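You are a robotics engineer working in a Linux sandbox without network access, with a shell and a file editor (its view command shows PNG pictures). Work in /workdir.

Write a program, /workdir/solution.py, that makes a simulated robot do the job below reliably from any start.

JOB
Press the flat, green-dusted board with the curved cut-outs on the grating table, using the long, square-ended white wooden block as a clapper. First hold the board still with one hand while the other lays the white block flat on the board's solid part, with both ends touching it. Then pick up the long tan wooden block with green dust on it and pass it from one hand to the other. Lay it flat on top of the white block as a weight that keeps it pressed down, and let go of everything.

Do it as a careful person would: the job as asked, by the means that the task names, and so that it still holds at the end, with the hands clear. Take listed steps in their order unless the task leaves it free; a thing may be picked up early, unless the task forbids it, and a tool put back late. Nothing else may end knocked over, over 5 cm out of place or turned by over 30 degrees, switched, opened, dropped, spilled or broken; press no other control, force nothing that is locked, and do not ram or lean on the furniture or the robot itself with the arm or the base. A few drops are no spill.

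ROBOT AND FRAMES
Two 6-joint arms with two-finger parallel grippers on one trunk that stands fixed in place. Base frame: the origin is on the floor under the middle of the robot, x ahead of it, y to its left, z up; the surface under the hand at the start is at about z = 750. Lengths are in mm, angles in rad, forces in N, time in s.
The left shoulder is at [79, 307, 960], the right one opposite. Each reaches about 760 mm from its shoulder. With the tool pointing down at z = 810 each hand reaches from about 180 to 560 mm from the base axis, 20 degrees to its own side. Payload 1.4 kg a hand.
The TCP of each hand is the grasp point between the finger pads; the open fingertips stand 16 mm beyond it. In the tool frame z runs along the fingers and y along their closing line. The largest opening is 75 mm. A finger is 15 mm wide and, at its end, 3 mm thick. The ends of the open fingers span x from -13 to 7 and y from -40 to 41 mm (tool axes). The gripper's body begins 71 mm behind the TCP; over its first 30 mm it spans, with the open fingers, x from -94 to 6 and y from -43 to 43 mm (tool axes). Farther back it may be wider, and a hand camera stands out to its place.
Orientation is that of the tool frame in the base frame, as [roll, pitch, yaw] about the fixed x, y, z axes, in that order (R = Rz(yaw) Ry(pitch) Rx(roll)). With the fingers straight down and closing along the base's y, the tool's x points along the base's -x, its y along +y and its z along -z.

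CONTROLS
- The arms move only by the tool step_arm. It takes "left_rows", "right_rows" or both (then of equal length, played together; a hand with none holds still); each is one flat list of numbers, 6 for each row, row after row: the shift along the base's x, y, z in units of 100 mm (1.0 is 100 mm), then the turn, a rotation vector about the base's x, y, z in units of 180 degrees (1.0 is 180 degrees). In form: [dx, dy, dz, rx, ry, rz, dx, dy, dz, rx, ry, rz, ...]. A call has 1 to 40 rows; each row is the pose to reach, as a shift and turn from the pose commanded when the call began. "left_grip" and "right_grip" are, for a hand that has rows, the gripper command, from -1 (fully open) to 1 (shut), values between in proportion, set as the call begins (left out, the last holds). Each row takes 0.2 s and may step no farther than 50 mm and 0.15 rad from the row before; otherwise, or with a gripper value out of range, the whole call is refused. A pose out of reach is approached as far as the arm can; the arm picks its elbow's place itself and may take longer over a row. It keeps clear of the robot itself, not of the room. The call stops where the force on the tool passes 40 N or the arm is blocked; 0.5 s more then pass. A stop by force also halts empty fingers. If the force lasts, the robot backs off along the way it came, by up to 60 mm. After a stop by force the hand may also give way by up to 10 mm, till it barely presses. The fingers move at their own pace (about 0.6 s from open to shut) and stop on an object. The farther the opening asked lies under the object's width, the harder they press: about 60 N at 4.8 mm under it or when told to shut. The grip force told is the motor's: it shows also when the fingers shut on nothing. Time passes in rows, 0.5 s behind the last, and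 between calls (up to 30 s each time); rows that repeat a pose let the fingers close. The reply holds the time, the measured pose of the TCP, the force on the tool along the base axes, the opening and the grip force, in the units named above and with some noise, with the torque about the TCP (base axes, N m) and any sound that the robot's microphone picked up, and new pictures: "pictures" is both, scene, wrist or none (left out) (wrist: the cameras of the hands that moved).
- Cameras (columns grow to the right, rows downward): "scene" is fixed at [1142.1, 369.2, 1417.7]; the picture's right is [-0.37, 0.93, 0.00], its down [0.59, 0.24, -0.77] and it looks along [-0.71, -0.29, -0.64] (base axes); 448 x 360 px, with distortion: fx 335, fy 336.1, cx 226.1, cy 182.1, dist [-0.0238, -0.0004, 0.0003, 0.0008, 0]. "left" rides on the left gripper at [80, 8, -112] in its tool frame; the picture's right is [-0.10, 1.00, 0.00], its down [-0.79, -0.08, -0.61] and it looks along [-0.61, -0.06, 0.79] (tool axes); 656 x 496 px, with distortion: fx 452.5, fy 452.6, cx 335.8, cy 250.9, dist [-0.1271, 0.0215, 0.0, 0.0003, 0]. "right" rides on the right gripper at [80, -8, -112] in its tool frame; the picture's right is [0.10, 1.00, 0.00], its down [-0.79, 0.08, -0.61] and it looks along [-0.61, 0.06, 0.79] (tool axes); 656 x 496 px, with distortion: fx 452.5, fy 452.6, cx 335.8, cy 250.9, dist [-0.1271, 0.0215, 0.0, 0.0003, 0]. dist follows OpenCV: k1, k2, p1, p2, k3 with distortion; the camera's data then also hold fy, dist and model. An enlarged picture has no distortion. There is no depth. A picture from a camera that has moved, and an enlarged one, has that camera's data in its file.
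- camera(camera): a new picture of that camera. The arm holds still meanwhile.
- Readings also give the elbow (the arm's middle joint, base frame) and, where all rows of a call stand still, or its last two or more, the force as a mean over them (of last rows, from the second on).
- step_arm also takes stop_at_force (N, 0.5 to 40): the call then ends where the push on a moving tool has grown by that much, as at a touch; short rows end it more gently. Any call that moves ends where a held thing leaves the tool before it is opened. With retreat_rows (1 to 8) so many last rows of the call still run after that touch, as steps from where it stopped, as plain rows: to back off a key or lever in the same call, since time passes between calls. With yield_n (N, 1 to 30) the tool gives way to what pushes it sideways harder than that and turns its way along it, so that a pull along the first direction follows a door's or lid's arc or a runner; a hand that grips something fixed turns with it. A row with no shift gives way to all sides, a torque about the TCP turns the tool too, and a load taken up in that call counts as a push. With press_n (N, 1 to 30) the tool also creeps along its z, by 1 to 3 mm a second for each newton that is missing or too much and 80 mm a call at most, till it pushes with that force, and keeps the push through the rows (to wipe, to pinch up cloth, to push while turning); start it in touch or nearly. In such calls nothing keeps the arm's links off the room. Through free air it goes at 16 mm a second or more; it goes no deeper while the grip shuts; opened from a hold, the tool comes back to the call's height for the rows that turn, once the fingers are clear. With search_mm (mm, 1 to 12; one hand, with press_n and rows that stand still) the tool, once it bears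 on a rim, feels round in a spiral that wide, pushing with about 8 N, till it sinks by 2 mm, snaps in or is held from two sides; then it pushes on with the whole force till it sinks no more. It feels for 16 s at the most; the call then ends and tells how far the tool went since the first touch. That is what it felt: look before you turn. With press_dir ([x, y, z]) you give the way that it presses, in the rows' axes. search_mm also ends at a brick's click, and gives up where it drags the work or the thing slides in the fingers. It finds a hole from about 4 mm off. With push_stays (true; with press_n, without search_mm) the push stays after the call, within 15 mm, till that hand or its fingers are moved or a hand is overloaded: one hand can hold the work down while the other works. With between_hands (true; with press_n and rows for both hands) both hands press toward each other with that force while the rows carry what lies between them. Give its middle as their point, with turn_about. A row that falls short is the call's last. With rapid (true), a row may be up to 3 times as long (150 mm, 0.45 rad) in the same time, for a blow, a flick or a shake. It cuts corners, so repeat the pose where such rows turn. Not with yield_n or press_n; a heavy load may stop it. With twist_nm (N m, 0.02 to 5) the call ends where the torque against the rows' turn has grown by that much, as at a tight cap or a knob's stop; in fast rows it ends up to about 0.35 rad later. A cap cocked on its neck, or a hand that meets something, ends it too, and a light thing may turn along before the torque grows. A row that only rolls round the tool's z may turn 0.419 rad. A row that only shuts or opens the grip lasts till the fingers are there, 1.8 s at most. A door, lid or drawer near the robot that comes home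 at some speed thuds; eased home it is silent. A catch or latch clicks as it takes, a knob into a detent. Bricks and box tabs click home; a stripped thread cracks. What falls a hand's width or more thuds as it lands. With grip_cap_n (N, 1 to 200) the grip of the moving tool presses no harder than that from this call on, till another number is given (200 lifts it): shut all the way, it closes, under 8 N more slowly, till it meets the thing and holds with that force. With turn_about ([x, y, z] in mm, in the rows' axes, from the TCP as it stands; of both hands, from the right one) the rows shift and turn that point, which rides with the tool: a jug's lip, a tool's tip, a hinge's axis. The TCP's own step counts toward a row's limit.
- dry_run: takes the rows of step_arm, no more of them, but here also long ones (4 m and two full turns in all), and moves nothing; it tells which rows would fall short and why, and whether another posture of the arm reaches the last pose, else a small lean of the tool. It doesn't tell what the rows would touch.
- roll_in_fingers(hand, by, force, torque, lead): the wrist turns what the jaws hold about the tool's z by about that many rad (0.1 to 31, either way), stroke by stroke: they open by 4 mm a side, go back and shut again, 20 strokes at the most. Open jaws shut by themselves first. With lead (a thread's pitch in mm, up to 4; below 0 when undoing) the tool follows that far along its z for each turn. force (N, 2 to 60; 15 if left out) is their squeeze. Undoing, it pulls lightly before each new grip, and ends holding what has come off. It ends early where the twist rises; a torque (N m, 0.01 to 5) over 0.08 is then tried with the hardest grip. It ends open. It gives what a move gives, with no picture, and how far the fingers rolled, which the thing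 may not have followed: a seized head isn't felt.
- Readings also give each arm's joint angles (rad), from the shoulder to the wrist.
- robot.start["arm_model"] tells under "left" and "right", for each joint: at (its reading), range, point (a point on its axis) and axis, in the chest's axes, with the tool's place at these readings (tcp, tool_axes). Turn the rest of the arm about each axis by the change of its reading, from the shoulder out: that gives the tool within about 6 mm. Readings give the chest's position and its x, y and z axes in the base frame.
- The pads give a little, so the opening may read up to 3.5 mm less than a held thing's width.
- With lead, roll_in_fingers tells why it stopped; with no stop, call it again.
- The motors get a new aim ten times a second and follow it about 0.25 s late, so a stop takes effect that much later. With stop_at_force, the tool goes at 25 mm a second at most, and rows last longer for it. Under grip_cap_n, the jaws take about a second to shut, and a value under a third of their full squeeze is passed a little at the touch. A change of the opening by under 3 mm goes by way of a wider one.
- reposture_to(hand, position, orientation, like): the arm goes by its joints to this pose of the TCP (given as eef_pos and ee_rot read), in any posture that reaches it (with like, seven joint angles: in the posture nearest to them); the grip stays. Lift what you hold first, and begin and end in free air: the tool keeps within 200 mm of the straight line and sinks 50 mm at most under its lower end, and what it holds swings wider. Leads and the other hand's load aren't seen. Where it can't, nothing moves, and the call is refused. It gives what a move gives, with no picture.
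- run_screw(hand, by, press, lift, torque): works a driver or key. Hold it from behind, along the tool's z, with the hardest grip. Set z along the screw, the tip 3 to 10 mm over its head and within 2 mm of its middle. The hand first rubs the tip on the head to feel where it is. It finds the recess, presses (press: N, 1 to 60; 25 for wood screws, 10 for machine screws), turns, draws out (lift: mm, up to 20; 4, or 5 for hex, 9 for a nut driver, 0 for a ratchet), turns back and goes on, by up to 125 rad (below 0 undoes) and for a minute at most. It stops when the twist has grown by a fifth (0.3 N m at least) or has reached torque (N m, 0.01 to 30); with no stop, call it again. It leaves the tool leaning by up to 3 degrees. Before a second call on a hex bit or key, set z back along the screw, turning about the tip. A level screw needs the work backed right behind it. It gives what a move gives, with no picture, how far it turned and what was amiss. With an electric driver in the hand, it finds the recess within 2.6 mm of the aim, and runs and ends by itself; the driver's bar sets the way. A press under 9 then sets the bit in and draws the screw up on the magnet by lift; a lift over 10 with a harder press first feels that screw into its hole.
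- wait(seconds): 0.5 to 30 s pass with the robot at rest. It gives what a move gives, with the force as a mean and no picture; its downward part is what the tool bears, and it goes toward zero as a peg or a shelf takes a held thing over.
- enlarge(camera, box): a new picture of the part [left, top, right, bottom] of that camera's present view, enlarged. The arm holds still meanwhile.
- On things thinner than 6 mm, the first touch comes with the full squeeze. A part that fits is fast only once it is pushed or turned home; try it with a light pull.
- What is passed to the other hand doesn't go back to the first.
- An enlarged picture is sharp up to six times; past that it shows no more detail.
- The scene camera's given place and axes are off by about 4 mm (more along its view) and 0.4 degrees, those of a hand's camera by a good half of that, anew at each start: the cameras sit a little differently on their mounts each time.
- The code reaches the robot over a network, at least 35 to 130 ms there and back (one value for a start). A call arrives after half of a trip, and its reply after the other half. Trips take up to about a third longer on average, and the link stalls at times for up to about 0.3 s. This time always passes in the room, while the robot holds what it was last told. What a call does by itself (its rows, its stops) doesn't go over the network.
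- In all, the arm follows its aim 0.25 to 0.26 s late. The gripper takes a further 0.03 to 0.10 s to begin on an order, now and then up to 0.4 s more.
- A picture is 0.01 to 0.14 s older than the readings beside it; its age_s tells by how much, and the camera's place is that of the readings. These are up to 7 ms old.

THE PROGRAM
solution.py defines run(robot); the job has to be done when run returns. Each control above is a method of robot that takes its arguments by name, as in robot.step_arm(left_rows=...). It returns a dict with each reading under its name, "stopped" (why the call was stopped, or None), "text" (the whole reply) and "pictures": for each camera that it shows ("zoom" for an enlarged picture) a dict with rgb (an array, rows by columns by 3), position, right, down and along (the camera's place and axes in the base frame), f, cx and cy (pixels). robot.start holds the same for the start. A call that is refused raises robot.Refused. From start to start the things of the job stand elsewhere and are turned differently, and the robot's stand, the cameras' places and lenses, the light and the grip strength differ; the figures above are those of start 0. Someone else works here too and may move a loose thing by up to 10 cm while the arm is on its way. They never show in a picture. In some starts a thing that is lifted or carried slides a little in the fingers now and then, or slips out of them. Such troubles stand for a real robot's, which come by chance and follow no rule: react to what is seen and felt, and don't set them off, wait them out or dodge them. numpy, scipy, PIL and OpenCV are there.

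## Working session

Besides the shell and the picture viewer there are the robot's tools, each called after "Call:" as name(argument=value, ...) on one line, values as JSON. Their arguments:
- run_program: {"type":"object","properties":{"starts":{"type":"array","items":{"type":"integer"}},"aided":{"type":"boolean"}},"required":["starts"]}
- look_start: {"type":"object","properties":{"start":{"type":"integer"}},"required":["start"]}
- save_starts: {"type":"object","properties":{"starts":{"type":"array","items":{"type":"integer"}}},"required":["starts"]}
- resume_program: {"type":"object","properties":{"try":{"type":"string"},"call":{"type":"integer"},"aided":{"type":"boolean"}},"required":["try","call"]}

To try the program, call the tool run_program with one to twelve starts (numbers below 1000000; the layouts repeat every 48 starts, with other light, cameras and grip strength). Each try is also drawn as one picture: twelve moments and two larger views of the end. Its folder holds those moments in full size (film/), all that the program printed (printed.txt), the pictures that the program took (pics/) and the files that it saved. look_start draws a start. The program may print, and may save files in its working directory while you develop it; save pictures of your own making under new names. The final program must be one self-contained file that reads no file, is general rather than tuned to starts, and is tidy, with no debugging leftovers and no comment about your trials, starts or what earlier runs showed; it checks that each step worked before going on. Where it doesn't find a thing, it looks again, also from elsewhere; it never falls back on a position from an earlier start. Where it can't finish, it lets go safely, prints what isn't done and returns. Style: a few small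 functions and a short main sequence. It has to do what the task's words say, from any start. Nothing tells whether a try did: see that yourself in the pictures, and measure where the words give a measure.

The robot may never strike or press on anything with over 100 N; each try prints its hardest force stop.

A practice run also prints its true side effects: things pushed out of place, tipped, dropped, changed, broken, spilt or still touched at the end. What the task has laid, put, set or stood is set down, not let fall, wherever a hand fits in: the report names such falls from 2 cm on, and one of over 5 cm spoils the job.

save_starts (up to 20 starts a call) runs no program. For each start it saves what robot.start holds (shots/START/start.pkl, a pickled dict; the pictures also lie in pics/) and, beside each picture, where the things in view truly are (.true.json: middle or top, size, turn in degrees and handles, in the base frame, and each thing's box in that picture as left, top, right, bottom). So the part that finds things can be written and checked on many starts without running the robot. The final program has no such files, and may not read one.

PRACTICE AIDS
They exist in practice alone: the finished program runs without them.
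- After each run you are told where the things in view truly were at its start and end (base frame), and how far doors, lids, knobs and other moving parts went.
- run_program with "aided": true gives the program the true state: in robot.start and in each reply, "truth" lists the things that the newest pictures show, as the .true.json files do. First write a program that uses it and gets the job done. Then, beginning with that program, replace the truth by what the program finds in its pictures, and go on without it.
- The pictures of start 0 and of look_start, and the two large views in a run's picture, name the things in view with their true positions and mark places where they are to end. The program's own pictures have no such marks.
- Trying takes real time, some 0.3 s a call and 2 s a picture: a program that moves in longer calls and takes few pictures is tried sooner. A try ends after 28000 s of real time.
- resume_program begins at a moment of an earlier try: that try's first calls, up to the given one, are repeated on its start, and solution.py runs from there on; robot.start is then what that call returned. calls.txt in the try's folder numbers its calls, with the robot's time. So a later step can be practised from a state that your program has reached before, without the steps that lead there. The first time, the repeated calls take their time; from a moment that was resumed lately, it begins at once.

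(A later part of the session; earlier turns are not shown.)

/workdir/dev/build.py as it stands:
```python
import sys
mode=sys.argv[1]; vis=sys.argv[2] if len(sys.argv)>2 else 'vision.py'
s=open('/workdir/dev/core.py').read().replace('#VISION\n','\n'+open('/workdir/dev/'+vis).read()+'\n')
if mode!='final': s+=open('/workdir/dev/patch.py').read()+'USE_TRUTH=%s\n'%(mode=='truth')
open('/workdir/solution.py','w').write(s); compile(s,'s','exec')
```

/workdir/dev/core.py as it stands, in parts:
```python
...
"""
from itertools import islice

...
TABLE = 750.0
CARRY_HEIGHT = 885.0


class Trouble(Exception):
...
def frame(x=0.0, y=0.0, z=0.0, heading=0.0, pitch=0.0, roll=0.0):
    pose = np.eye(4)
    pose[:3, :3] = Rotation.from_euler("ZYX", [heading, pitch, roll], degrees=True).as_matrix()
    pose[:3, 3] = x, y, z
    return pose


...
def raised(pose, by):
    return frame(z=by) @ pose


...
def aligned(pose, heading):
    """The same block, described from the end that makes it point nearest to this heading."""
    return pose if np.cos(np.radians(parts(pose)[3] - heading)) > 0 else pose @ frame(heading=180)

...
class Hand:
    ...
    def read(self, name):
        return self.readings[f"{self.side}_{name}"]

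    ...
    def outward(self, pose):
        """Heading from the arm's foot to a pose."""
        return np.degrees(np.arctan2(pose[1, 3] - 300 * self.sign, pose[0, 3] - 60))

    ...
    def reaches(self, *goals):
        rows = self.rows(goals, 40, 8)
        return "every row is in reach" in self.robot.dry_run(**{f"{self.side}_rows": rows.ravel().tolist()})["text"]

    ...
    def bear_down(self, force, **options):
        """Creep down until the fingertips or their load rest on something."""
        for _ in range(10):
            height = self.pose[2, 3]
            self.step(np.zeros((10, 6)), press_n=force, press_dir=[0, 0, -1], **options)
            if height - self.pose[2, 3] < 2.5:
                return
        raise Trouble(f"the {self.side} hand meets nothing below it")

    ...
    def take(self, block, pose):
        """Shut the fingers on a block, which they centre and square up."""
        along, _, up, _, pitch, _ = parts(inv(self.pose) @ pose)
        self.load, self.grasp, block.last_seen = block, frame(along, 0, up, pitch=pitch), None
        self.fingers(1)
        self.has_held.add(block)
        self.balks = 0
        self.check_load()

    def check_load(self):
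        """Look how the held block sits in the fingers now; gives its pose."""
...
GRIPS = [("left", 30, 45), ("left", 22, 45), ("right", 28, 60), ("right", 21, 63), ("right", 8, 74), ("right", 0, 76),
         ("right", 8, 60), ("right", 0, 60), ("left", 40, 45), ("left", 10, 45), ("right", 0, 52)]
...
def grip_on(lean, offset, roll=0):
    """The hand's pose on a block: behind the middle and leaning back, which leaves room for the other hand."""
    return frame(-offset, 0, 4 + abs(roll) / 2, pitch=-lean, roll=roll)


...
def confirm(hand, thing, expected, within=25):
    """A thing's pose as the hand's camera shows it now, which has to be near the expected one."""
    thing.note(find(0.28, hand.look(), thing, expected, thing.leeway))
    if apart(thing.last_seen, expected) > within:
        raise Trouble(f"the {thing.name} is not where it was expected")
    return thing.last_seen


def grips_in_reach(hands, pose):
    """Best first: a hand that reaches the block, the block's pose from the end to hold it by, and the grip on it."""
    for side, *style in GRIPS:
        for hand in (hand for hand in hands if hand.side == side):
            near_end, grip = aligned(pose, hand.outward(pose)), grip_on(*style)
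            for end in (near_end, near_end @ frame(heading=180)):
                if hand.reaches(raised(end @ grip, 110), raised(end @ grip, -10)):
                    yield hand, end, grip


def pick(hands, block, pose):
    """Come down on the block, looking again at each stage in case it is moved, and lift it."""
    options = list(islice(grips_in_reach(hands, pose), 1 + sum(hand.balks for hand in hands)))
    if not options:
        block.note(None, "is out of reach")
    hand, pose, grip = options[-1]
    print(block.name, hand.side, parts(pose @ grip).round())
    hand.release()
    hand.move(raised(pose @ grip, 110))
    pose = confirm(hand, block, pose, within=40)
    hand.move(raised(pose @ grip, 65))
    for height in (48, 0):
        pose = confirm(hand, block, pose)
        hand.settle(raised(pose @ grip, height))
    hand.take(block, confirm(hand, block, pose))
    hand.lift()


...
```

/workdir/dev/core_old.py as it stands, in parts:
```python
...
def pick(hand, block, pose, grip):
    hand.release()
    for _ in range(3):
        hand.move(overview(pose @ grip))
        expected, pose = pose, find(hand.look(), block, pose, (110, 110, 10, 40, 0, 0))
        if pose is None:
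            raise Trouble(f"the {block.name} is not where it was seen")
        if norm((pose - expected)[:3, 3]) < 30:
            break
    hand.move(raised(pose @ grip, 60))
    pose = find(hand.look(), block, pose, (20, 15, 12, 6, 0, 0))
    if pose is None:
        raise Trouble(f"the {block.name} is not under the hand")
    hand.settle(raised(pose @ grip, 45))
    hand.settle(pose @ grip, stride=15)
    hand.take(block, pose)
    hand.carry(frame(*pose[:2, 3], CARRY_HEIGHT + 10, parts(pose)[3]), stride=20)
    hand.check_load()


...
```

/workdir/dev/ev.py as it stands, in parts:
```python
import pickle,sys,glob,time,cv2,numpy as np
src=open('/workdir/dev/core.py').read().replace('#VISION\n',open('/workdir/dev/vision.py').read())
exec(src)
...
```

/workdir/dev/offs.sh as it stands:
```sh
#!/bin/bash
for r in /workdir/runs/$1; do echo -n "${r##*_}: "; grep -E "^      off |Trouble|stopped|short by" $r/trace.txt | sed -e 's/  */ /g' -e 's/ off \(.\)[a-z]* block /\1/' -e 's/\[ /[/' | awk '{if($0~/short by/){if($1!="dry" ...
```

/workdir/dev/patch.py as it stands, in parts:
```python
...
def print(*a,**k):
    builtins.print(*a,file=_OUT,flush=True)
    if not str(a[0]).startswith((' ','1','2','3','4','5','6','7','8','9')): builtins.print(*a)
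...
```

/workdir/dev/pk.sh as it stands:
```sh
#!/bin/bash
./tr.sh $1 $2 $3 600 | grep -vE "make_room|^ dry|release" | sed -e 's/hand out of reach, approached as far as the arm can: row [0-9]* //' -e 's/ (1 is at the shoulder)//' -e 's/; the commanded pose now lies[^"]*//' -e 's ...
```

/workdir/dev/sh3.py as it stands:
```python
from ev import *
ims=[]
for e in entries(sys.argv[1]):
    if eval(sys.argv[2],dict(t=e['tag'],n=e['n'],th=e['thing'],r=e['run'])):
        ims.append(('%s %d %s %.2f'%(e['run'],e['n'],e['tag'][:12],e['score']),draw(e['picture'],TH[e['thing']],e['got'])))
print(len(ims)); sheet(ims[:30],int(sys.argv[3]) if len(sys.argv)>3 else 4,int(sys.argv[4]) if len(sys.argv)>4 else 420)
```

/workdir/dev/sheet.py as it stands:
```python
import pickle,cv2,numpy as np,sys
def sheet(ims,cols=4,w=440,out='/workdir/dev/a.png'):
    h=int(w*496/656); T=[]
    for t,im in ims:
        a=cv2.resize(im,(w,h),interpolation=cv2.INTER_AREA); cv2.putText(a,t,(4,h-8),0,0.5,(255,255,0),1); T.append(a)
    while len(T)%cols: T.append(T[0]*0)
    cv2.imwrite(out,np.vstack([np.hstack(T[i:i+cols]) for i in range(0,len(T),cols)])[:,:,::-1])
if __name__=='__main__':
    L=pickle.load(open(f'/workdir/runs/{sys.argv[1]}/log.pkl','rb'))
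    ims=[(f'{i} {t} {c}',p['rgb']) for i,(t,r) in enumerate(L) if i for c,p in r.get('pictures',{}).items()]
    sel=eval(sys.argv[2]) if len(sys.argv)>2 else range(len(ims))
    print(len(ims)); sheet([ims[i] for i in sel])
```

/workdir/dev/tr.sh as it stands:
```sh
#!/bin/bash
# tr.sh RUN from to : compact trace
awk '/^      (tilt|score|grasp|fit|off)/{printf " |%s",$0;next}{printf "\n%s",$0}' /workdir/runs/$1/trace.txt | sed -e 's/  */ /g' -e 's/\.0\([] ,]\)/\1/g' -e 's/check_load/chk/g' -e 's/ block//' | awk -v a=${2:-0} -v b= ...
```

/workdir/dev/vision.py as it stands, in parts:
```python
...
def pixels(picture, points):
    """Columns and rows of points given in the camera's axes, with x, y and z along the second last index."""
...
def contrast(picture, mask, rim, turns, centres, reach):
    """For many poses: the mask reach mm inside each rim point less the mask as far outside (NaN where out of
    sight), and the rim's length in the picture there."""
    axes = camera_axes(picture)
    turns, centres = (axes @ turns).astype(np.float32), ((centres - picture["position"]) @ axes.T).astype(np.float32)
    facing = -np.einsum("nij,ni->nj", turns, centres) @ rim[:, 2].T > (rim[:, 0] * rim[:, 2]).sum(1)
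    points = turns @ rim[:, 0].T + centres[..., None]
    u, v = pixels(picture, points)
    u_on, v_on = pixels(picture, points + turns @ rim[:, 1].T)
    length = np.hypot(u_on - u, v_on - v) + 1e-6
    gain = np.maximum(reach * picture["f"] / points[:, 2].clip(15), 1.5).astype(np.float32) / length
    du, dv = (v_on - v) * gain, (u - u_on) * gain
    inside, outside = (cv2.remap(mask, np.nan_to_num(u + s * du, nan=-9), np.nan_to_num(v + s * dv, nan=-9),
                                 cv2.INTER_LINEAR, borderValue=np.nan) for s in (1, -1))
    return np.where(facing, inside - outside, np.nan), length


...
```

```bash
cd /workdir/dev; cp core.py core_c4.py; cp vision.py vision_c4.py; python3 - <<'E'
s=open('vision.py').read()
s=s.replace('''    points = turns @ rim[:, 0].T + centres[..., None]
    u, v = pixels(picture, points)
''','''    points = turns @ rim[:, 0].T + centres[..., None]
    ahead, _, above = SLAB_EDGE - picture["position"]
    past_slab = axes @ (max(-above, 0), 0, ahead) @ points > 0
    u, v = pixels(picture, points)
''')
s=s.replace("return np.where(facing, inside - outside, np.nan), length","return np.where(facing & past_slab, inside - outside, np.nan), length")
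open('vision.py','w').write(s)
s=open('core.py').read()
s=s.replace('''CARRY_HEIGHT = 885.0
''','''CARRY_HEIGHT = 885.0
SLAB_EDGE = np.array([176.0, 0.0, 860.0])  # upper front edge of the slab that the arms stand on
''')
s=s.replace('''        self.balks = 0
        self.check_load()
''','''        self.balks = 0
''')
s=s.replace('''    for side, *style in GRIPS:
        for hand in (hand for hand in hands if hand.side == side):
            near_end, grip = aligned(pose, hand.outward(pose)), grip_on(*style)
            for end in (near_end, near_end @ frame(heading=180)):
                if hand.reaches(raised(end @ grip, 110), raised(end @ grip, -10)):
''','''    for margin, (side, *style) in product((18, 0), GRIPS):
        for hand in (hand for hand in hands if hand.side == side):
            near_end, grip = aligned(pose, hand.outward(pose)), grip_on(*style)
            for end in (near_end, near_end @ frame(heading=180)):
                if hand.reaches(raised(end @ grip, 110), frame(-margin, 0, -10) @ end @ grip):
''')
s=s.replace("from itertools import islice","from itertools import islice, product")
s=s.replace("    hand.take(block, confirm(hand, block, pose))\n","    hand.take(block, pose)\n")
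s=s.replace("    for _ in range(10):\n        try:","    for _ in range(14):\n        try:")
open('core.py','w').write(s)
E
diff core.py core_c4.py; python3 ev.py '022_start28' "th=='white block' and n<60"; python3 ev.py '022_start2[37]' "th=='white block' and n<60 and 'confirm' in t"
```

```text
6c6
< from itertools import islice, product
---
> from itertools import islice
15d14
< SLAB_EDGE = np.array([176.0, 0.0, 860.0])  # upper front edge of the slab that the arms stand on
160a160
>         self.check_load()
244c244
<     for margin, (side, *style) in product((18, 0), GRIPS):
---
>     for side, *style in GRIPS:
248c248
<                 if hand.reaches(raised(end @ grip, 110), frame(-margin, 0, -10) @ end @ grip):
---
>                 if hand.reaches(raised(end @ grip, 110), raised(end @ grip, -10)):
266c266
<     hand.take(block, pose)
---
>     hand.take(block, confirm(hand, block, pose))
415c415
<     for _ in range(14):
---
>     for _ in range(10):
022s28 6 locate                 white err [  6.1  -8.8   0.0   0.7] pitch/roll [  0.0   0.0] tilt 0 0.48 0 1.2s
022s28 18 pick/confirm           white err [  4.8   1.1   1.7  -0.0] pitch/roll [  0.0   0.0] tilt 0 1.00 0 1.2s
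022s28 20 pick/confirm           white err [  5.4   2.5  -0.1  -0.1] pitch/roll [  0.0   0.0] tilt 0 1.00 0 1.1s
022s28 22 pick/confirm           white err [ -0.0   2.3   0.3  -0.0] pitch/roll [  0.0   0.0] tilt 0 0.98 0 1.2s
022s28 24 pick/confirm           white err [ 27.4   2.8   1.4   0.8] pitch/roll [  0.0   0.0] tilt 0 0.09 0 1.3s
022s28 30 locate                 white err [242.0 240.5   0.0 -15.8] pitch/roll [  0.0   0.0] tilt 0 0.27 0 1.3s
022s28 32 locate                 white err [  3.8  -9.8   0.0  -0.7] pitch/roll [  0.0   0.0] tilt 0 0.35 0 1.1s
022s28 36 locate                 white err [-48.8 -470.5   0.0 -85.4] pitch/roll [  0.0   0.0] tilt 0 0.37 0 1.1s
022s28 38 locate                 white err [  6.4   0.3   0.0   0.3] pitch/roll [  0.0   0.0] tilt 0 0.52 0 1.1s
022s28 52 pick/confirm           white err [  8.0   1.7   0.1  -0.0] pitch/roll [  0.0   0.0] tilt 0 1.00 0 1.2s
022s28 54 pick/confirm           white err [  6.5   2.2  -0.4  -0.1] pitch/roll [  0.0   0.0] tilt 0 1.00 0 1.2s
022s28 56 pick/confirm           white err [ -4.5   1.9   0.1  -0.1] pitch/roll [  0.0   0.0] tilt 0 0.95 0 1.2s
022s28 58 pick/confirm           white err [ 23.2   2.8   0.9   0.5] pitch/roll [  0.0   0.0] tilt 0 0.17 0 1.2s
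022s23 10 pick/confirm           white err [  0.8  10.9 -16.7   0.5] pitch/roll [  0.0   0.0] tilt 0 0.82 0 1.3s
022s23 12 pick/confirm           white err [  6.3   5.0  -0.1   0.3] pitch/roll [  0.0   0.0] tilt 0 0.44 0 1.2s
022s23 24 pick/confirm           white err [ -5.3   1.8   4.8   0.4] pitch/roll [  0.0   0.0] tilt 0 0.98 0 1.1s
022s23 26 pick/confirm           white err [ -2.9   2.0   4.6   0.4] pitch/roll [  0.0   0.0] tilt 0 0.99 0 1.2s
022s23 28 pick/confirm           white err [ -5.0   0.9   4.6   0.4] pitch/roll [  0.0   0.0] tilt 0 0.99 0 1.1s
022s23 50 pick/confirm           white err [ -4.3   1.1   2.5   0.2] pitch/roll [  0.0   0.0] tilt 0 0.98 0 1.1s
022s23 52 pick/confirm           white err [ -3.9   0.2   2.4   0.3] pitch/roll [  0.0   0.0] tilt 0 0.98 0 1.1s
022s23 54 pick/confirm           white err [ -4.3   0.5   2.1   0.3] pitch/roll [  0.0   0.0] tilt 0 0.97 0 1.2s
022s23 56 pick/confirm           white err [ -4.3   0.2   1.1   0.0] pitch/roll [  0.0   0.0] tilt 0 0.92 0 1.2s
022s27 10 pick/confirm           white err [  2.1  -7.4   4.0   0.1] pitch/roll [  0.0   0.0] tilt 0 0.99 0 1.2s
022s27 12 pick/confirm           white err [  4.3  -5.6   3.3  -0.2] pitch/roll [  0.0   0.0] tilt 0 0.47 0 1.1s
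022s27 22 pick/confirm           white err [  1.2 -11.2   6.4  -0.0] pitch/roll [  0.0   0.0] tilt 0 0.98 0 1.1s
022s27 24 pick/confirm           white err [  0.8  -9.5   3.4   0.1] pitch/roll [  0.0   0.0] tilt 0 0.98 0 1.2s
022s27 28 pick/confirm           white err [  1.1 -10.0   4.1   0.1] pitch/roll [  0.0   0.0] tilt 0 0.99 0 1.2s
022s27 50 pick/confirm           white err [  0.3  -3.5   0.3   0.1] pitch/roll [  0.0   0.0] tilt 0 0.98 0 1.2s
022s27 52 pick/confirm           white err [  0.1  -2.6  -0.4   0.1] pitch/roll [  0.0   0.0] tilt 0 0.97 0 1.2s
022s27 54 pick/confirm           white err [  0.1  -2.5  -1.0   0.2] pitch/roll [  0.0   0.0] tilt 0 0.97 0 1.2s
022s27 56 pick/confirm           white err [  0.4  -3.3  -1.8   0.1] pitch/roll [  0.0   0.0] tilt 0 0.91 0 1.2s
```

```bash
cd /workdir/dev; python3 build.py vision
```

```text
(no output)
```

Call:
run_program(starts=[28,23,25,27,29,30,32,33], aided=true)

```text
start 28: the program ran to its end; ended at 184 s after 134 calls; force stops 0; side effects: none; picture: runs/023_start28/film.png
truly, at the start (base frame, mm): routed offcut middle [553.0, 157.0, 761.0], turned 180.0 degrees; white wooden block middle [299.0, -70.0, 774.0], turned 180.0 degrees; dusty wooden block middle [334.0, -223.0, 772.0], turned 51.0 degrees; thin wooden sliver middle [463.0, 105.0, 764.0], turned 180.0 degrees; wood file middle [453.0, -548.0, 765.0], turned -81.0 degrees
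truly, at the end (base frame, mm): routed offcut middle [553.0, 157.0, 761.0], turned 180.0 degrees; white wooden block middle [480.0, 285.0, 796.0], turned -5.0 degrees; dusty wooden block middle [472.0, 287.0, 842.0], turned 175.0 degrees; wood file middle [453.0, -548.0, 765.0], turned -81.0 degrees; white foam scrap middle [532.0, -478.0, 764.0], turned -168.0 degrees; medium hex key middle [372.0, -630.0, 754.0], turned -174.0 degrees; steel rule middle [276.0, -672.0, 751.0], turned 94.0 degrees; thin wooden sliver middle [463.0, 105.0, 764.0], turned 180.0 degrees
white block right [231. -80. 778.   1.  -8.  -0.]
dusty block right [ 303. -277.  776.   51.  -28.    0.]
Trouble: the dusty block is not where it was expected.
dusty block right [ 356. -256.  775.   50.  -28.    0.]

start 23: the program ran to its end; ended at 322 s after 250 calls; force stops 0; side effects: mdf offcut was pushed out of place; mdf sliver was pushed out of place; picture: runs/023_start23/film.png
truly, at the start (base frame, mm): routed offcut middle [668.0, 57.0, 761.0], turned 180.0 degrees; white wooden block middle [369.0, -182.0, 774.0], turned 175.0 degrees; dusty wooden block middle [363.0, -414.0, 772.0], turned 134.0 degrees; thin wooden sliver middle [575.0, -18.0, 764.0], turned 173.0 degrees
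truly, at the end (base frame, mm): routed offcut middle [677.0, 125.0, 766.0], turned 154.0 degrees; white wooden block middle [674.0, 270.0, 792.0], turned -33.0 degrees; dusty wooden block middle [677.0, 275.0, 838.0], turned -33.0 degrees; wood file middle [567.0, -648.0, 765.0], turned -81.0 degrees; medium hex key middle [486.0, -730.0, 754.0], turned -174.0 degrees; white foam scrap middle [646.0, -578.0, 764.0], turned -168.0 degrees
white block right [ 296. -179.  778.   -4.   -8.    0.]
Trouble: the white block is not in the right hand.
white block right [ 278. -180.  778.   -6.   -8.    0.]
Trouble: the white block is not where it was expected.
white block right [ 244. -219.  782.   -8.   -8.   -0.]
Trouble: the board is not to be seen.
dusty block right [ 327. -369.  776.  -46.  -28.   -0.]
Trouble: the dusty block is not in the right hand.
dusty block right [ 298. -354.  776.  -49.  -28.    0.]
Trouble: the dusty block is not in the right hand.
dusty block right [ 293. -319.  776.  -20.   -8.    0.]

start 25: the program ran to its end; ended at 171 s after 119 calls; force stops 0; side effects: none; picture: runs/023_start25/film.png
truly, at the start (base frame, mm): routed offcut middle [719.0, 107.0, 761.0], turned 180.0 degrees; white wooden block middle [448.0, -151.0, 774.0], turned 12.0 degrees; dusty wooden block middle [379.0, -332.0, 772.0], turned 101.0 degrees; thin wooden sliver middle [626.0, 33.0, 764.0], turned 175.0 degrees
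truly, at the end (base frame, mm): routed offcut middle [719.0, 107.0, 761.0], turned 180.0 degrees; white wooden block middle [648.0, 231.0, 796.0], turned 174.0 degrees; dusty wooden block middle [637.0, 233.0, 842.0], turned -6.0 degrees; wood file middle [618.0, -598.0, 765.0], turned -81.0 degrees; medium hex key middle [537.0, -680.0, 754.0], turned -174.0 degrees; steel rule middle [441.0, -722.0, 751.0], turned 94.0 degrees
white block right [ 394. -171.  778.   14.  -28.    0.]
dusty block right [ 377. -276.  776.  -79.  -28.    0.]

start 27: the program ran to its end; ended at 184 s after 145 calls; force stops 1, the hardest at 40 N; side effects: none; picture: runs/023_start27/film.png
truly, at the start (base frame, mm): routed offcut middle [620.0, 102.0, 761.0], turned 180.0 degrees; white wooden block middle [374.0, -120.0, 774.0], turned 180.0 degrees; dusty wooden block middle [325.0, -289.0, 772.0], turned 161.0 degrees; thin wooden sliver middle [491.0, 47.0, 764.0], turned 180.0 degrees
truly, at the end (base frame, mm): routed offcut middle [620.0, 102.0, 761.0], turned 180.0 degrees; white wooden block middle [555.0, 228.0, 796.0], turned -7.0 degrees; dusty wooden block middle [553.0, 225.0, 842.0], turned -8.0 degrees; wood file middle [528.0, -598.0, 765.0], turned -81.0 degrees; medium hex key middle [447.0, -680.0, 754.0], turned -174.0 degrees; white foam scrap middle [607.0, -528.0, 764.0], turned -168.0 degrees; steel rule middle [351.0, -722.0, 751.0], turned 94.0 degrees; thin wooden sliver middle [491.0, 47.0, 764.0], turned 180.0 degrees
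white block right [ 298. -123.  778.   -0.   -8.   -0.]
Trouble: the white block is not where it was expected.
white block right [ 365. -161.  775.    0.  -28.    0.]
dusty block right [ 255. -263.  776.  -19.   -8.    0.]

start 29: the program ran to its end; ended at 217 s after 158 calls; force stops 0; side effects: none; picture: runs/023_start29/film.png
truly, at the start (base frame, mm): routed offcut middle [634.0, 88.0, 761.0], turned 180.0 degrees; white wooden block middle [348.0, -131.0, 774.0], turned 180.0 degrees; dusty wooden block middle [495.0, -318.0, 772.0], turned 46.0 degrees; thin wooden sliver middle [526.0, -23.0, 764.0], turned 180.0 degrees
truly, at the end (base frame, mm): routed offcut middle [634.0, 88.0, 761.0], turned 180.0 degrees; white wooden block middle [578.0, 216.0, 796.0], turned -3.0 degrees; dusty wooden block middle [574.0, 220.0, 842.0], turned 177.0 degrees; wood file middle [534.0, -617.0, 765.0], turned -81.0 degrees; white foam scrap middle [613.0, -547.0, 764.0], turned -168.0 degrees; medium hex key middle [453.0, -699.0, 754.0], turned -174.0 degrees; steel rule middle [357.0, -741.0, 751.0], turned 94.0 degrees
white block right [ 275. -132.  778.    0.   -8.   -0.]
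dusty block right [ 455. -362.  776.   47.  -28.    0.]
Trouble: the dusty block is not in the right hand.
dusty block right [ 438. -368.  776.   47.  -28.    0.]

start 30: the program ran to its end; ended at 165 s after 121 calls; force stops 0; side effects: none; picture: runs/023_start30/film.png
truly, at the start (base frame, mm): routed offcut middle [551.0, 102.0, 761.0], turned 180.0 degrees; white wooden block middle [342.0, -147.0, 774.0], turned 9.0 degrees; dusty wooden block middle [348.0, -316.0, 772.0], turned -114.0 degrees; thin wooden sliver middle [466.0, 47.0, 764.0], turned 180.0 degrees
truly, at the end (base frame, mm): routed offcut middle [551.0, 102.0, 761.0], turned 180.0 degrees; white wooden block middle [490.0, 230.0, 796.0], turned 173.0 degrees; dusty wooden block middle [487.0, 231.0, 842.0], turned -8.0 degrees; wood file middle [443.0, -598.0, 765.0], turned -81.0 degrees; white foam scrap middle [522.0, -528.0, 764.0], turned -168.0 degrees; medium hex key middle [362.0, -680.0, 754.0], turned -174.0 degrees; steel rule middle [266.0, -722.0, 751.0], turned 94.0 degrees; thin wooden sliver middle [466.0, 47.0, 764.0], turned 180.0 degrees
white block right [ 263. -172.  778.   10.   -8.    0.]
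dusty block right [ 319. -381.  776.   68.  -28.    0.]

start 32: the program ran to its end; ended at 247 s after 189 calls; force stops 0; side effects: none; picture: runs/023_start32/film.png
truly, at the start (base frame, mm): routed offcut middle [666.0, 57.0, 761.0], turned 180.0 degrees; white wooden block middle [383.0, -208.0, 774.0], turned -177.0 degrees; dusty wooden block middle [472.0, -384.0, 772.0], turned -41.0 degrees; thin wooden sliver middle [550.0, 20.0, 764.0], turned 180.0 degrees
truly, at the end (base frame, mm): routed offcut middle [666.0, 57.0, 761.0], turned 180.0 degrees; white wooden block middle [612.0, 176.0, 796.0], turned -6.0 degrees; dusty wooden block middle [617.0, 179.0, 842.0], turned 176.0 degrees; wood file middle [565.0, -648.0, 765.0], turned -81.0 degrees; medium hex key middle [484.0, -730.0, 754.0], turned -174.0 degrees; white foam scrap middle [644.0, -578.0, 764.0], turned -168.0 degrees
white block right [ 331. -218.  778.    3.  -28.    0.]
Trouble: the white block is not in the right hand.
white block right [ 298. -224.  778.    0.   -8.    0.]
dusty block right [ 434. -347.  776.  -41.  -28.   -0.]
Trouble: the left hand does not get to its place.

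start 33: the program ran to its end; ended at 193 s after 152 calls; force stops 0; side effects: none; picture: runs/023_start33/film.png
truly, at the start (base frame, mm): routed offcut middle [621.0, 107.0, 761.0], turned 180.0 degrees; white wooden block middle [455.0, -159.0, 774.0], turned -173.0 degrees; dusty wooden block middle [438.0, -344.0, 772.0], turned 125.0 degrees; thin wooden sliver middle [490.0, 40.0, 764.0], turned 180.0 degrees
truly, at the end (base frame, mm): routed offcut middle [621.0, 107.0, 761.0], turned 180.0 degrees; white wooden block middle [561.0, 236.0, 796.0], turned -7.0 degrees; dusty wooden block middle [564.0, 240.0, 842.0], turned -7.0 degrees; wood file middle [540.0, -598.0, 765.0], turned -81.0 degrees; medium hex key middle [459.0, -680.0, 754.0], turned -174.0 degrees; white foam scrap middle [619.0, -528.0, 764.0], turned -168.0 degrees; steel rule middle [363.0, -722.0, 751.0], turned 94.0 degrees
white block right [ 394. -175.  778.    7.  -28.    0.]
Trouble: the white block is not where it was expected.
white block right [ 374. -182.  768.    7.  -28.   -0.]
Trouble: the white block is not where it was expected.
white block right [ 314. -198.  769.    7.  -21.    0.]
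dusty block right [ 405. -301.  776.  -54.  -28.    0.]
```

View /workdir/runs/023_start23/film.png

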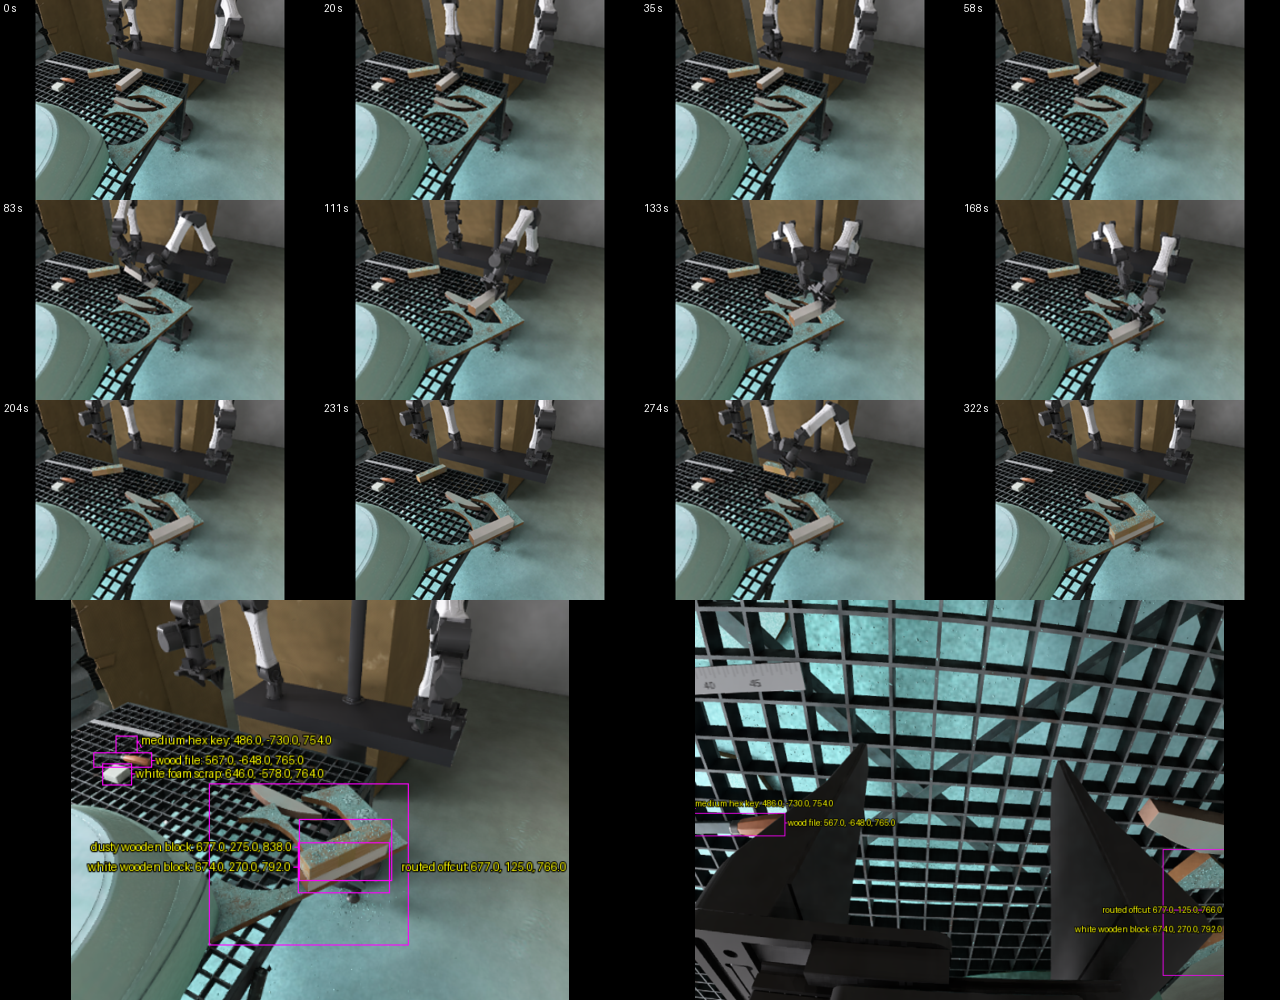

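```bash
cd /workdir/dev; ./offs.sh '023_*'; ./pk.sh 023_start23 1 135 250
```

```text
start23: (stop@25) Trouble: the white block is not in the right hand. Trouble: the white block is not where it was expected. Trouble: the board is not to be seen. (reach@104) w[-8 -12 41 -0 1 -1] w[-0 1 20 -0 0 -2] w[0 10 0 0 0 0] w[-2 2 0 -0 0 0] w[-1 2 0 0 0 0] Trouble: the dusty block is not in the right hand. (stop@177) Trouble: the dusty block is not in the right hand. d[-1 -7 44 0 2 0] d[-3 1 13 -0 2 -1] d[-1 10 0 -2 0 0] d[0 3 0 -0 0 0] d[0 7 0 -0 0 0] 
start25: (reach@41) w[5 -2 46 1 0 0] w[-1 -1 18 -0 0 0] w[-4 0 0 0 0 0] w[-4 1 0 -0 0 0] d[13 -2 42 1 1 -0] d[2 -2 14 -0 -0 -0] d[-12 1 0 0 0 0] d[-11 1 0 0 0 0] 
start27: Trouble: the white block is not where it was expected. w[-12 -0 43 1 1 -0] w[1 1 20 -0 -0 -0] w[-1 1 0 -0 0 0] w[-1 1 0 -0 0 0] (stop@119) d[-8 3 47 2 0 -1] d[4 1 30 0 -1 -0] d[-1 -3 0 -1 0 0] d[-1 -3 0 -1 0 0] 
start28: w[9 -9 48 1 -1 1] w[-2 -1 22 0 0 -1] w[-7 5 0 0 0 0] w[-7 5 0 0 0 0] Trouble: the dusty block is not where it was expected. d[5 -9 50 1 -0 -0] d[0 -0 22 0 -0 0] d[-8 2 0 -0 0 0] d[-8 2 0 -0 0 0] 
start29: w[-5 -0 35 2 9 -0] w[12 -3 23 -1 -3 -0] w[-4 4 0 1 0 0] w[10 0 0 0 0 0] w[10 4 0 3 0 0] w[10 4 0 3 0 0] (stop@104) Trouble: the dusty block is not in the right hand. d[2 -0 46 1 0 0] d[-2 -0 20 -0 0 -1] d[-4 3 0 1 0 0] d[-4 3 0 0 0 0] 
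start30: w[-8 -13 49 1 -0 0] w[-2 1 18 0 0 -0] w[6 3 0 -1 0 0] w[6 2 0 -1 0 0] d[-4 -8 55 2 -1 -0] d[-2 0 20 0 0 0] d[-3 0 0 -0 0 0] d[-3 0 0 -0 0 0] 
start32: (stop@21) Trouble: the white block is not in the right hand. w[2 6 44 -0 0 -2] w[0 3 22 -0 -0 -1] w[-2 -5 0 -1 0 0] w[12 -5 0 -0 0 0] w[12 -5 0 0 0 0] d[5 9 48 0 -0 -2] d[4 5 19 0 4 -0] d[-5 -3 0 -1 0 0] Trouble: the left hand does not get to its place. d[2 9 49 1 -1 2] d[3 3 27 1 -1 -0] d[-5 -5 0 -0 0 0] d[-3 -1 0 -0 0 0] d[5 4 0 3 0 0] 
start33: Trouble: the white block is not where it was expected. Trouble: the white block is not where it was expected. w[-16 -12 45 0 0 -1] w[0 -2 20 -0 0 0] w[6 4 0 -0 0 0] w[6 4 0 -0 0 0] d[-13 -9 49 1 -1 0] d[-3 -0 18 -0 1 -0] d[3 4 0 -0 0 0] d[2 4 0 -0 0 0] 
white right [ 296. -179. 778. -4. -8. 0.]
 17 10.8 move R p[298.8 -178.5 891.3] F[-0.3 -1.1 2.3] w75 0 | tilt [-0.9 1.3 -1.6] 447 |  white 0.98 [365.6 -179.1 777.5 -4.7] err [-3.4 2.9 3.5 0.3] tilt 0
 19 13.2 move R p[291.8 -173.9 846.2] F[3.1 0.2 1] w75 0 | tilt [-0.8 1.3 -1.7] 560 |  white 0.98 [364 -178.3 778.3 -4.6] err [-5 3.7 4.3 0.4] tilt 0
 21 15.9 settle R p[289.4 -172.3 829.1] F[0.2 -0.5 1.5] w75 0 | tilt [-1. 1.2 -1.7] 533 |  white 0.98 [363.9 -177.7 777.5 -4.6] err [-5.1 4.3 3.5 0.4] tilt 0
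 23 19.9 settle R p[291.4 -170 781.7] F[0.9 -0.6 2.2] w75 0 
 24 21.4 take/fingers R p[290.7 -170.2 781.1] F[-0.2 -0.8 1.2] w49.7 50 
 25 24.1 lift/carry/move R p[288.4 -171.6 895] F[-0.5 -0.3 0.3] w0 39 ['stopped in row 6 (right hand): the held thing left the tool; the commanded pose is now the measured one'] 
Trouble: the white is not in the right hand.
white right [ 278. -180. 778. -6. -8. 0.]
 41 35.1 move R p[280.6 -179.1 892] F[0.1 -0.4 2.1] w74.9 0 | tilt [-0.9 1.1 -1.6] 513 |  white 0.99 [346.8 -181.5 777.1 -6.6] err [-3.2 3.5 3.1 0.4] tilt 0
 43 37.7 move R p[273.9 -173 844.9] F[1.3 -0.2 1.8] w74.9 0 | tilt [-1. 1.2 -1.7] 487 |  white 0.99 [334.2 -196.6 777.8 -6.6] err [1.2 18.4 3.8 1.4] tilt 0
 45 41 settle R p[258.9 -188 827] F[2.5 1.9 -0.6] w74.9 0 
 46 41.7 settle R p[261.7 -189.3 829.7] F[1.1 2.6 -2.1] w74.9 0 | tilt [-0.9 1.3 -1.4] 381 |  white 0.98 [317.1 -229.5 777.8 -8.3] err [-3.9 2.5 3.8 -0.3] tilt 0
Trouble: the white is not where it was expected.
white right [ 244. -219. 782. -8. -8. -0.]
 62 52.1 move R p[246.5 -220.6 893.5] F[3.6 0.2 1.8] w74.9 0 | tilt [-0.7 1.3 -1.6] 410 |  white 1.00 [317.8 -230.3 777.8 -8.4] err [-3.2 1.7 3.8 -0.4] tilt 0
 64 54.5 move R p[246.2 -218.4 848.5] F[0.7 -1.1 1.7] w74.9 0 | tilt [-0.7 1.3 -1.6] 472 |  white 0.97 [316.1 -229 777.7 -8.3] err [-4.9 3 3.7 -0.3] tilt 0
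 66 57.5 settle R p[242 -218.2 828.1] F[0.1 -0.5 1.6] w74.9 0 | tilt [-0.7 1.4 -1.6] 365 |  white 0.98 [316.1 -228.8 777.4 -8.2] err [-4.9 3.2 3.4 -0.2] tilt 0
 68 61.5 settle R p[243.4 -215.4 780.8] F[0.5 -1.1 1.5] w74.9 0 
 69 63.2 take/fingers R p[241.1 -216 779.5] F[2 -0.5 0.1] w49.8 50 
 70 65 lift/carry/move R p[234.9 -220.8 891.2] F[0.3 -0.1 -5.5] w49.3 49 
 72 69.4 pass_over/carry/move R p[374.9 -180.8 896.9] F[-4.7 -4.3 -1.5] w49.3 49 | tilt [-1.7 1.8 -1.9] 163 | fit pass_over white 0.48 [373.7 -135.4 848.1 87.2 27.4 0.7] err [-3.3 -4.4 22.1 0.2] tilt 28 | grasp [-62.7 -3.1 22.5 0.7 -32.1 -0.6]
 74 71.6 pass_over/carry/move R p[366.9 -154 892.5] F[2.2 -2.4 -4.2] w49.6 49 | tilt [-2. 2.4 -1.8] 142 | fit pass_over white 0.63 [361.8 -87.2 833.8 93 20.6 2.7] err [1.8 5.8 10.8 -0] tilt 25 | grasp [-83.4 -0.2 31.4 -1.5 -50.7 0.8]
 76 76.1 pass_over/move L p[358.4 29.9 844.1] F[-3.5 2.9 1.9] w74.8 0 | tilt [-0.1 1.9 4.1] 1073 | fit pass_over white 0.81 [365 -95.4 821.1 -87 -26 -2.6] err [5 -4.4 -1.9 0] tilt 25
 78 78.9 pass_over/move L p[363.6 -13.1 807.7] F[-5.4 2.8 1.7] w74.8 0 | tilt [-0.1 2.2 4. ] 244 | fit pass_over white 0.78 [363.8 -97.2 818 -87.8 -24.9 -3] err [3.8 -6.2 -5 -0.8] tilt 25
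 80 83 pass_over/settle L p[362.4 -56.2 805.2] F[-3.5 3.7 2.2] w74.8 0 
 81 84.6 pass_over/take/fingers L p[363 -55.7 804.2] F[-2.6 3.2 1.4] w49.9 50 
 83 87 pass_over/park/move R p[371.9 -163.2 940.1] F[-0.9 1.2 -2] w74.7 0 
 84 90.5 pass_over/park/move R p[323.1 -376.3 997.2] F[-2.9 0.5 -0.9] w74.7 0 | tilt [-0.8 2.6 2.5] 13 | fit chk white 0.84 [361.2 -96.8 812.8 -87.8 -22.3 -2.9] err [4.2 -6.8 -8.2 -0.8] tilt 24 | grasp [-42.2 1.6 5.9 -0.4 -32.7 -0.1] | fit survey boa
 87 95.8 carry/move L p[540.9 212.8 869.5] F[-4.5 1.2 -2.8] w49.8 50 
 88 97.2 hold_board/fingers R p[322.8 -377.4 997.2] F[-2.7 0.2 -1.9] w0.1 39 
 89 100 hold_board/move R p[456.3 -45.4 940.3] F[-6.3 -4.8 -1.1] w0.1 39 | tilt [-1.2 1.6 -1.7] 248 | fit hold_board board 0.19 [681.2 148.1 770.5 -20.7] err [3.2 23.1 9.5 6.3] tilt 0
Trouble: the board is not to be seen.
 94 107.1 locate/lookouts/move R p[294.5 -381.6 1002.7] F[3.4 -0.4 0.4] w0.1 38 | tilt [ 0.2 1.2 -1.6] 506 | fit locate board 0.63 [679.2 122.1 761 -27.7] err [1.2 -2.9 0 -0.7] tilt 0
 96 110.9 locate/lookouts/move R p[289.2 -138.6 996.9] F[0.8 -0.1 -0.1] w0.1 38 | tilt [-1.4 1.1 -1.8] 577 | fit locate board 0.59 [680.9 114.3 761 -29.8] err [2.9 -10.7 0 -2.8] tilt 0
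 98 113.1 locate/lookouts/park/move R p[289.2 -138.5 996.9] F[-1.4 -1.3 -0.6] w0.1 38 
 99 115.1 locate/lookouts/park/move R p[317.2 -377.7 993.4] F[-3.4 2.1 -3.8] w0.1 39 | tilt [-2.2 -0.8 5.2] 13 | fit chk white 0.88 [582.2 198.6 881.8 -16.3 -0.2 -0.3] err [5.2 -1.4 -8.2 -0.3] tilt 3 | grasp [-44.2 2.4 3.1 -1. -30.5 -0.2] | fit surve
102 118.2 carry/move L p[611.9 281.7 891.5] F[-12.2 -1.5 -4.2] w49.8 49 
103 119 hold_board/fingers R p[317.4 -378.2 993.2] F[-3 1.4 -1.6] w0.1 39 
104 122.4 hold_board/move R p[429.2 41 947.3] F[-3.3 -2.1 0.1] w0.1 39 ['right (row 13: joint 4 at its end; short by 15 mm and 0.017 rad)'] | tilt [-1.9 1.4 -1.6] 192 | fit hold_board board 0.60 [673.5 130 771 -26.7] err [-4.5 5 10 0.3] tilt 0
106 125.4 hold_board/move R p[439.3 133.3 836.3] F[0.8 0.6 0.7] w0.1 38 | tilt [-2. 1.3 -1.8] 68 | fit hold_board board 0.67 [665 123.2 776.1 -28.6] err [-13 -1.8 15.1 -1.6] tilt 0
108 128.6 hold_board/settle R p[438.8 126.4 800.5] F[2.8 2.5 1.8] w0.1 38 
109 129.4 hold_board/settle R p[439.4 126 799.8] F[-4.8 -5.8 -0.1] w0.1 39 
110 130.2 hold_board/settle R p[441.5 127.5 803.9] F[-4.5 -3.6 -0.2] w0.1 38 
111 132.8 hold_board/bear_down R p[445.8 133.3 795.7] F[-1.8 -2.1 6.1] w0.1 39 
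112 135.4 hold_board/bear_down R p[450.9 138.5 795.5] F[-1.6 -0.5 10] w0.1 38 | tilt [-2. 1.2 -1.8] 19 | fit hold_board board 0.79 [670.7 119.2 770.6 -28.8] err [-7.3 -5.8 9.6 -1.8] tilt 0 | fit survey board 0.61 [677.8 126 761 -27.1 0 0] err [-0.2 1
116 139.7 set_down/take_aim/carry/move L p[634.9 286.3 840.4] F[-10.8 -1.1 -2.9] w49.8 50 R[795.1][-6.9 -7.7 13.7] | tilt [-1.3 0. 4.8] 98 | fit take_aim white 0.87 [669.8 261.3 836.9 -32.8 0.8 -0.6] err [4.8 -0.7 -4.1 0.2] tilt 2 | grasp [-43. 2.1 2
119 142.4 set_down/take_aim/carry/move L p[648.1 293 819.4] F[-13.3 -1.8 -2.4] w49.8 49 R[795.2][-2.3 -2.9 10] | tilt [-1.9 0.5 4.4] 118 | fit take_aim white 0.87 [683.7 267.6 816.4 -33 0.1 -1.7] err [5.7 -1.4 -4.6 -0] tilt 1 | grasp [-43.7 1.8 3. -0
122 145.4 set_down/settle L p[642.9 292.3 797.8] F[-2.1 -0.6 -2.6] w49.8 49 R[795][-4.9 -4.8 12.4]
123 146.5 set_down/settle L p[641.2 294.9 801.5] F[2 -0.2 -7.8] w49.8 49 R[794.8][-5.1 -6.2 11.8]
124 147.4 set_down/settle L p[644.2 294.9 811.5] F[8.7 1 -5.6] w49.8 49 R[794.9][-5.3 -5.2 11.8]
125 148.2 set_down/settle L p[643.4 296.9 811.4] F[-3 -0.1 -4.6] w49.8 49 R[794.9][-4.9 -6.4 12.3]
126 150.8 set_down/bear_down L p[646.6 296.8 799.5] F[-4.4 0.1 -0.8] w49.8 49 R[794.9][-4.5 -5.7 12]
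127 153.4 set_down/bear_down L p[648.4 296.8 794.1] F[-1.5 1.1 3] w49.8 50 R[794.9][-6 -4.5 11.9]
128 155.9 set_down/bear_down L p[650.1 296.4 793.7] F[1.9 0.8 4.5] w49.8 50 R[795][-4.7 -3.8 11.8] | tilt [-2.6 -0. 4.5] 30 | fit set_down white 0.84 [685.4 271.1 790.8 -32.8 0.4 2] err [5.4 -2.9 -6.2 0.2] tilt 2 | grasp [-43.4 2.2 2.5 0.5 -38. -0.8]
131 158.8 set_down/carry/move L p[642.9 296.8 800.6] F[-6.3 -0.5 -4.5] w49.8 48 R[795][-3.6 -3.9 12.1]
132 159.8 set_down/carry/move L p[643.2 291.4 804.7] F[8.6 2 -5.9] w49.8 50 R[795][-3.6 -4.3 11.5] | tilt [-1.9 0.6 4.6] 101 | fit set_down white 0.85 [678.4 266.4 800.9 -32.8 1.6 -1.1] err [5.4 -3.6 -3.1 0.2] tilt 2 | grasp [-43.3 1.9 2.7 0.6 -38. -
134 161.4 set_down/settle L p[643.8 291.3 810.8] F[9.1 0.6 -3.2] w49.8 50 R[795][-3.6 -4 12.4]
135 162.4 set_down/settle L p[640.5 290.4 805.7] F[-0.9 0.4 -3.9] w49.8 49 R[795][-3.6 -3.9 12.1]
```

```bash
cd /workdir/dev; python3 sh3.py '023_start23' "th=='white block' and 60<n<90" 4 420
cat > t_droop.py <<'E'
import re,glob
for r in sorted(glob.glob('/workdir/runs/01[6-9]_*')+glob.glob('/workdir/runs/02*')):
    try: L=open(r+'/trace.txt').read().split('\n')
    except: continue
    out=[];cur=None
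    for i,l in enumerate(L):
        m=re.match(r'(white|dusty) block (left|right) \[(.*)\]',l)
        if m: plan=(m[1][0],m[2][0].upper(),float(m[3].split()[4])); cur=None
        if 'pick/take/fingers' in l: cur=[plan,l.split()[-1] if not l.strip().endswith(']') else '?',[]]; out.append(cur)
        if 'pass_over/take' in l or 'set_down' in l: cur=None
        if cur and l.startswith('      grasp'):
            v=[float(x) for x in re.sub(r'[\[\]]',' ',l).split()[1:]]
            cur[2].append('(%.0f %.0f %.0f)'%(v[0],v[2],v[4]))
        if cur and 'not in the' in l: cur[2].append('LOST'); cur=None
    print(r[-11:].replace('_start','s'),' | '.join('%s%s%.0f %sN %s'%(*c[0],c[1],''.join(c[2])) for c in out))
E
python3 t_droop.py
```

```text
8
016s13 wL-30 49N (-46 4 -30)(-46 4 -30) | dR-8 50N (-64 4 -7)(-63 3 -8)(-63 3 -8)
016s16 wL-30 59N (-43 4 -30)(-43 4 -30) | dR-8 59N (-66 7 -7)(-65 6 -7)(-65 6 -7)
016s22 wR-8 54N (-63 7 -7)(-61 6 -8)(-61 7 -8) | dR-21 54N (-61 5 -21)(-90 -23 -34)(-125 -22 -34)
016s24 wL-30 55N (-43 3 -30)(-44 2 -30) | dR-28 55N (-53 4 -27)(-54 3 -27)(-53 3 -27)
016s31 wR-28 57N (-53 4 -28)(-52 5 -38)(-52 5 -38) | dR-28 57N (-58 6 -28)(-57 6 -28)(-57 5 -28)
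016s34 wR-28 51N (-58 4 -28)(-58 5 -31)(-58 5 -31)
016s36 wL-30 56N (-42 1 -30)(-43 2 -34)(-42 3 -36) | dR-28 56N (-58 5 -27)(-94 -1 -37)(-59 6 -33)
016s40 wR-28 55N (-54 4 -28)(-55 4 -28)(-55 4 -28) | dR-28 55N (-56 6 -28)(-58 5 -27)(-58 5 -27)
018s22 wR-8 55N (-75 4 -7)(-74 5 -9)(-74 4 -9) | dR-28 55N (-62 4 -27)(-60 4 -28)(-60 4 -27)
/018s3 wR-21 55N (-64 13 -20)(-65 13 -20)(-64 13 -20)
018s34 wR-28 51N (-63 5 -28)(-63 5 -31)(-63 6 -31) | dR-28 51N (-62 3 -27)(-60 2 -32)(-61 3 -32)
018s44 wL-22 52N (-45 7 -23)(-45 6 -22) | dR-28 52N (-62 3 -26)(-62 3 -27)(-62 4 -27) | dL-31 52N (-57 3 -31)(-56 3 -31)
019s12 wL-30 57N (-40 3 -29)(-40 4 -30) | dR-28 57N (-62 5 -28)(-60 4 -28)(-60 4 -28)
019s21 wL-30 53N (-41 2 -29)(-41 2 -30) | dR-28 53N (-62 5 -27)(-62 4 -34)(-61 4 -34)
019s26 wL-30 56N (-41 8 -30)(-41 8 -30) | dR-28 56N (-63 4 -28)(-61 2 -28)(-63 4 -27)
/019s3 wR-28 55N (-62 5 -27)(-62 4 -27)(-63 5 -28) | dR-28 55N (-62 4 -27)(-39 13 -14)(-30 -1 -15)
019s46 wR-28 53N (-60 4 -27)(-62 4 -28)(-62 5 -28) | dR-28 53N (-64 3 -28)(-65 3 -28)(-65 4 -28)
/019s8 wR-28 57N (-61 4 -27)(-59 4 -28)(-59 4 -28) | dR-28 57N (-62 4 -27)(-60 4 -27)(-60 4 -27)
020s10 wR-28 52N (-60 4 -28)(-60 5 -28)(-60 5 -28) | dR-8 52N (-75 6 -8)(-77 4 -14)(-76 5 -14)
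020s11 wL-30 55N (-41 2 -29)(-41 2 -29)
020s14 wL-30 51N (-40 3 -30)(-41 3 -30) | dR-28 51N (-62 5 -27)(-61 5 -27)(-61 5 -27)
020s15 wL-30 54N (-43 2 -29)(-42 3 -29) | dR-28 54N (-62 5 -28)(-61 5 -30)(-61 5 -30)
020s17 wR-28 54N (-60 2 -28)(-58 3 -28)(-58 3 -28) | dR-28 54N (-60 4 -27)(-59 3 -27)(-59 3 -27)
/020s6 wR-8 52N (-74 4 -7)(-74 4 -9)(-74 4 -9) | dR-28 52N (-62 3 -27)(-61 3 -27)(-61 3 -27)
/020s8 wR-28 57N (-61 7 -28)(-59 7 -28)(-59 8 -28) | dR-28 57N (-60 5 -27)(-58 4 -30)(-59 4 -30)
/020s9 wR-28 59N (-63 3 -28)(-61 3 -28)(-62 3 -28) | dR-21 59N (-65 10 -20)(-66 10 -21)(-67 11 -21)
022s11 wL-30 54N (-40 2 -29)(-40 2 -29) | dR-28 54N (-61 4 -28)(-59 5 -28)(-59 5 -28)
022s13 wL-30 50N (-43 5 -30)(-44 6 -30) | dR0 50N (-67 6 1)(-68 5 -3)(-68 5 -3)
022s20 wR-28 57N (-60 5 -28)(-58 5 -28)(-58 6 -28) | dR-28 57N (-60 4 -28)(-59 4 -32)(-58 3 -32)
022s23 wR0 50N (-77 2 0)(-78 2 -4)(-77 2 -5) | dR-28 50N (-60 6 -28)(-60 6 -28)(-60 6 -28)
022s25 wR-28 54N (-60 4 -28)LOST | wL-30 54N (-38 3 -29)LOST | wL-22 54N (-44 4 -22)(-44 3 -26) | dR-28 54N (-63 4 -28)(-62 4 -30)(-63 3 -30)
022s27 wR0 50N (-76 4 1)(-75 4 -0)(-75 4 0) | dR-8 50N (-74 4 -7)(-74 4 -7)(-73 4 -7)
022s28 wR0 58N (-98 4 1)(-78 4 -5)(-78 3 -5) | dR-28 58N (-61 3 -27)(-61 3 -27)(-61 3 -27)
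022s29 wL-22 56N (-45 10 -22)LOST | wL-10 56N (-48 5 -10)(-48 4 -10) | dR-28 56N (-62 5 -27)(-61 5 -28)(-61 5 -28)
023s23 wR-8 50N LOST | wR-8 50N (-63 22 -32)(-83 31 -51) | dR-28 50N LOST | dR-28 50N LOST | dR-8 50N (-75 3 -13)(-75 3 -13)
023s25 wR-28 54N (-61 4 -31)(-60 4 -31) | dR-28 54N (-63 3 -32)(-63 3 -32)
023s27 wR-28 50N (-61 6 -28)(-60 6 -28) | dR-8 50N (-74 3 -7)(-74 3 -7)
023s28 wR-8 58N (-81 4 -8)(-81 3 -8) | dR-28 58N (-61 3 -28)(-61 4 -28)
023s29 wR-8 56N (-72 5 -9)(-72 4 -9) | dR-28 56N LOST | dR-28 56N (-60 5 -28)(-60 6 -28)
023s30 wR-8 55N (-72 3 -8)(-72 3 -8) | dR-28 55N (-60 5 -28)(-60 5 -28)
023s32 wR-28 58N LOST | wR-8 58N (-73 4 -12)(-73 4 -12) | dR-28 58N (-57 3 -28)(-57 4 -28)
023s33 wR-21 60N (-61 3 -21)(-60 2 -21) | dR-28 60N (-61 0 -26)(-61 1 -27)
```

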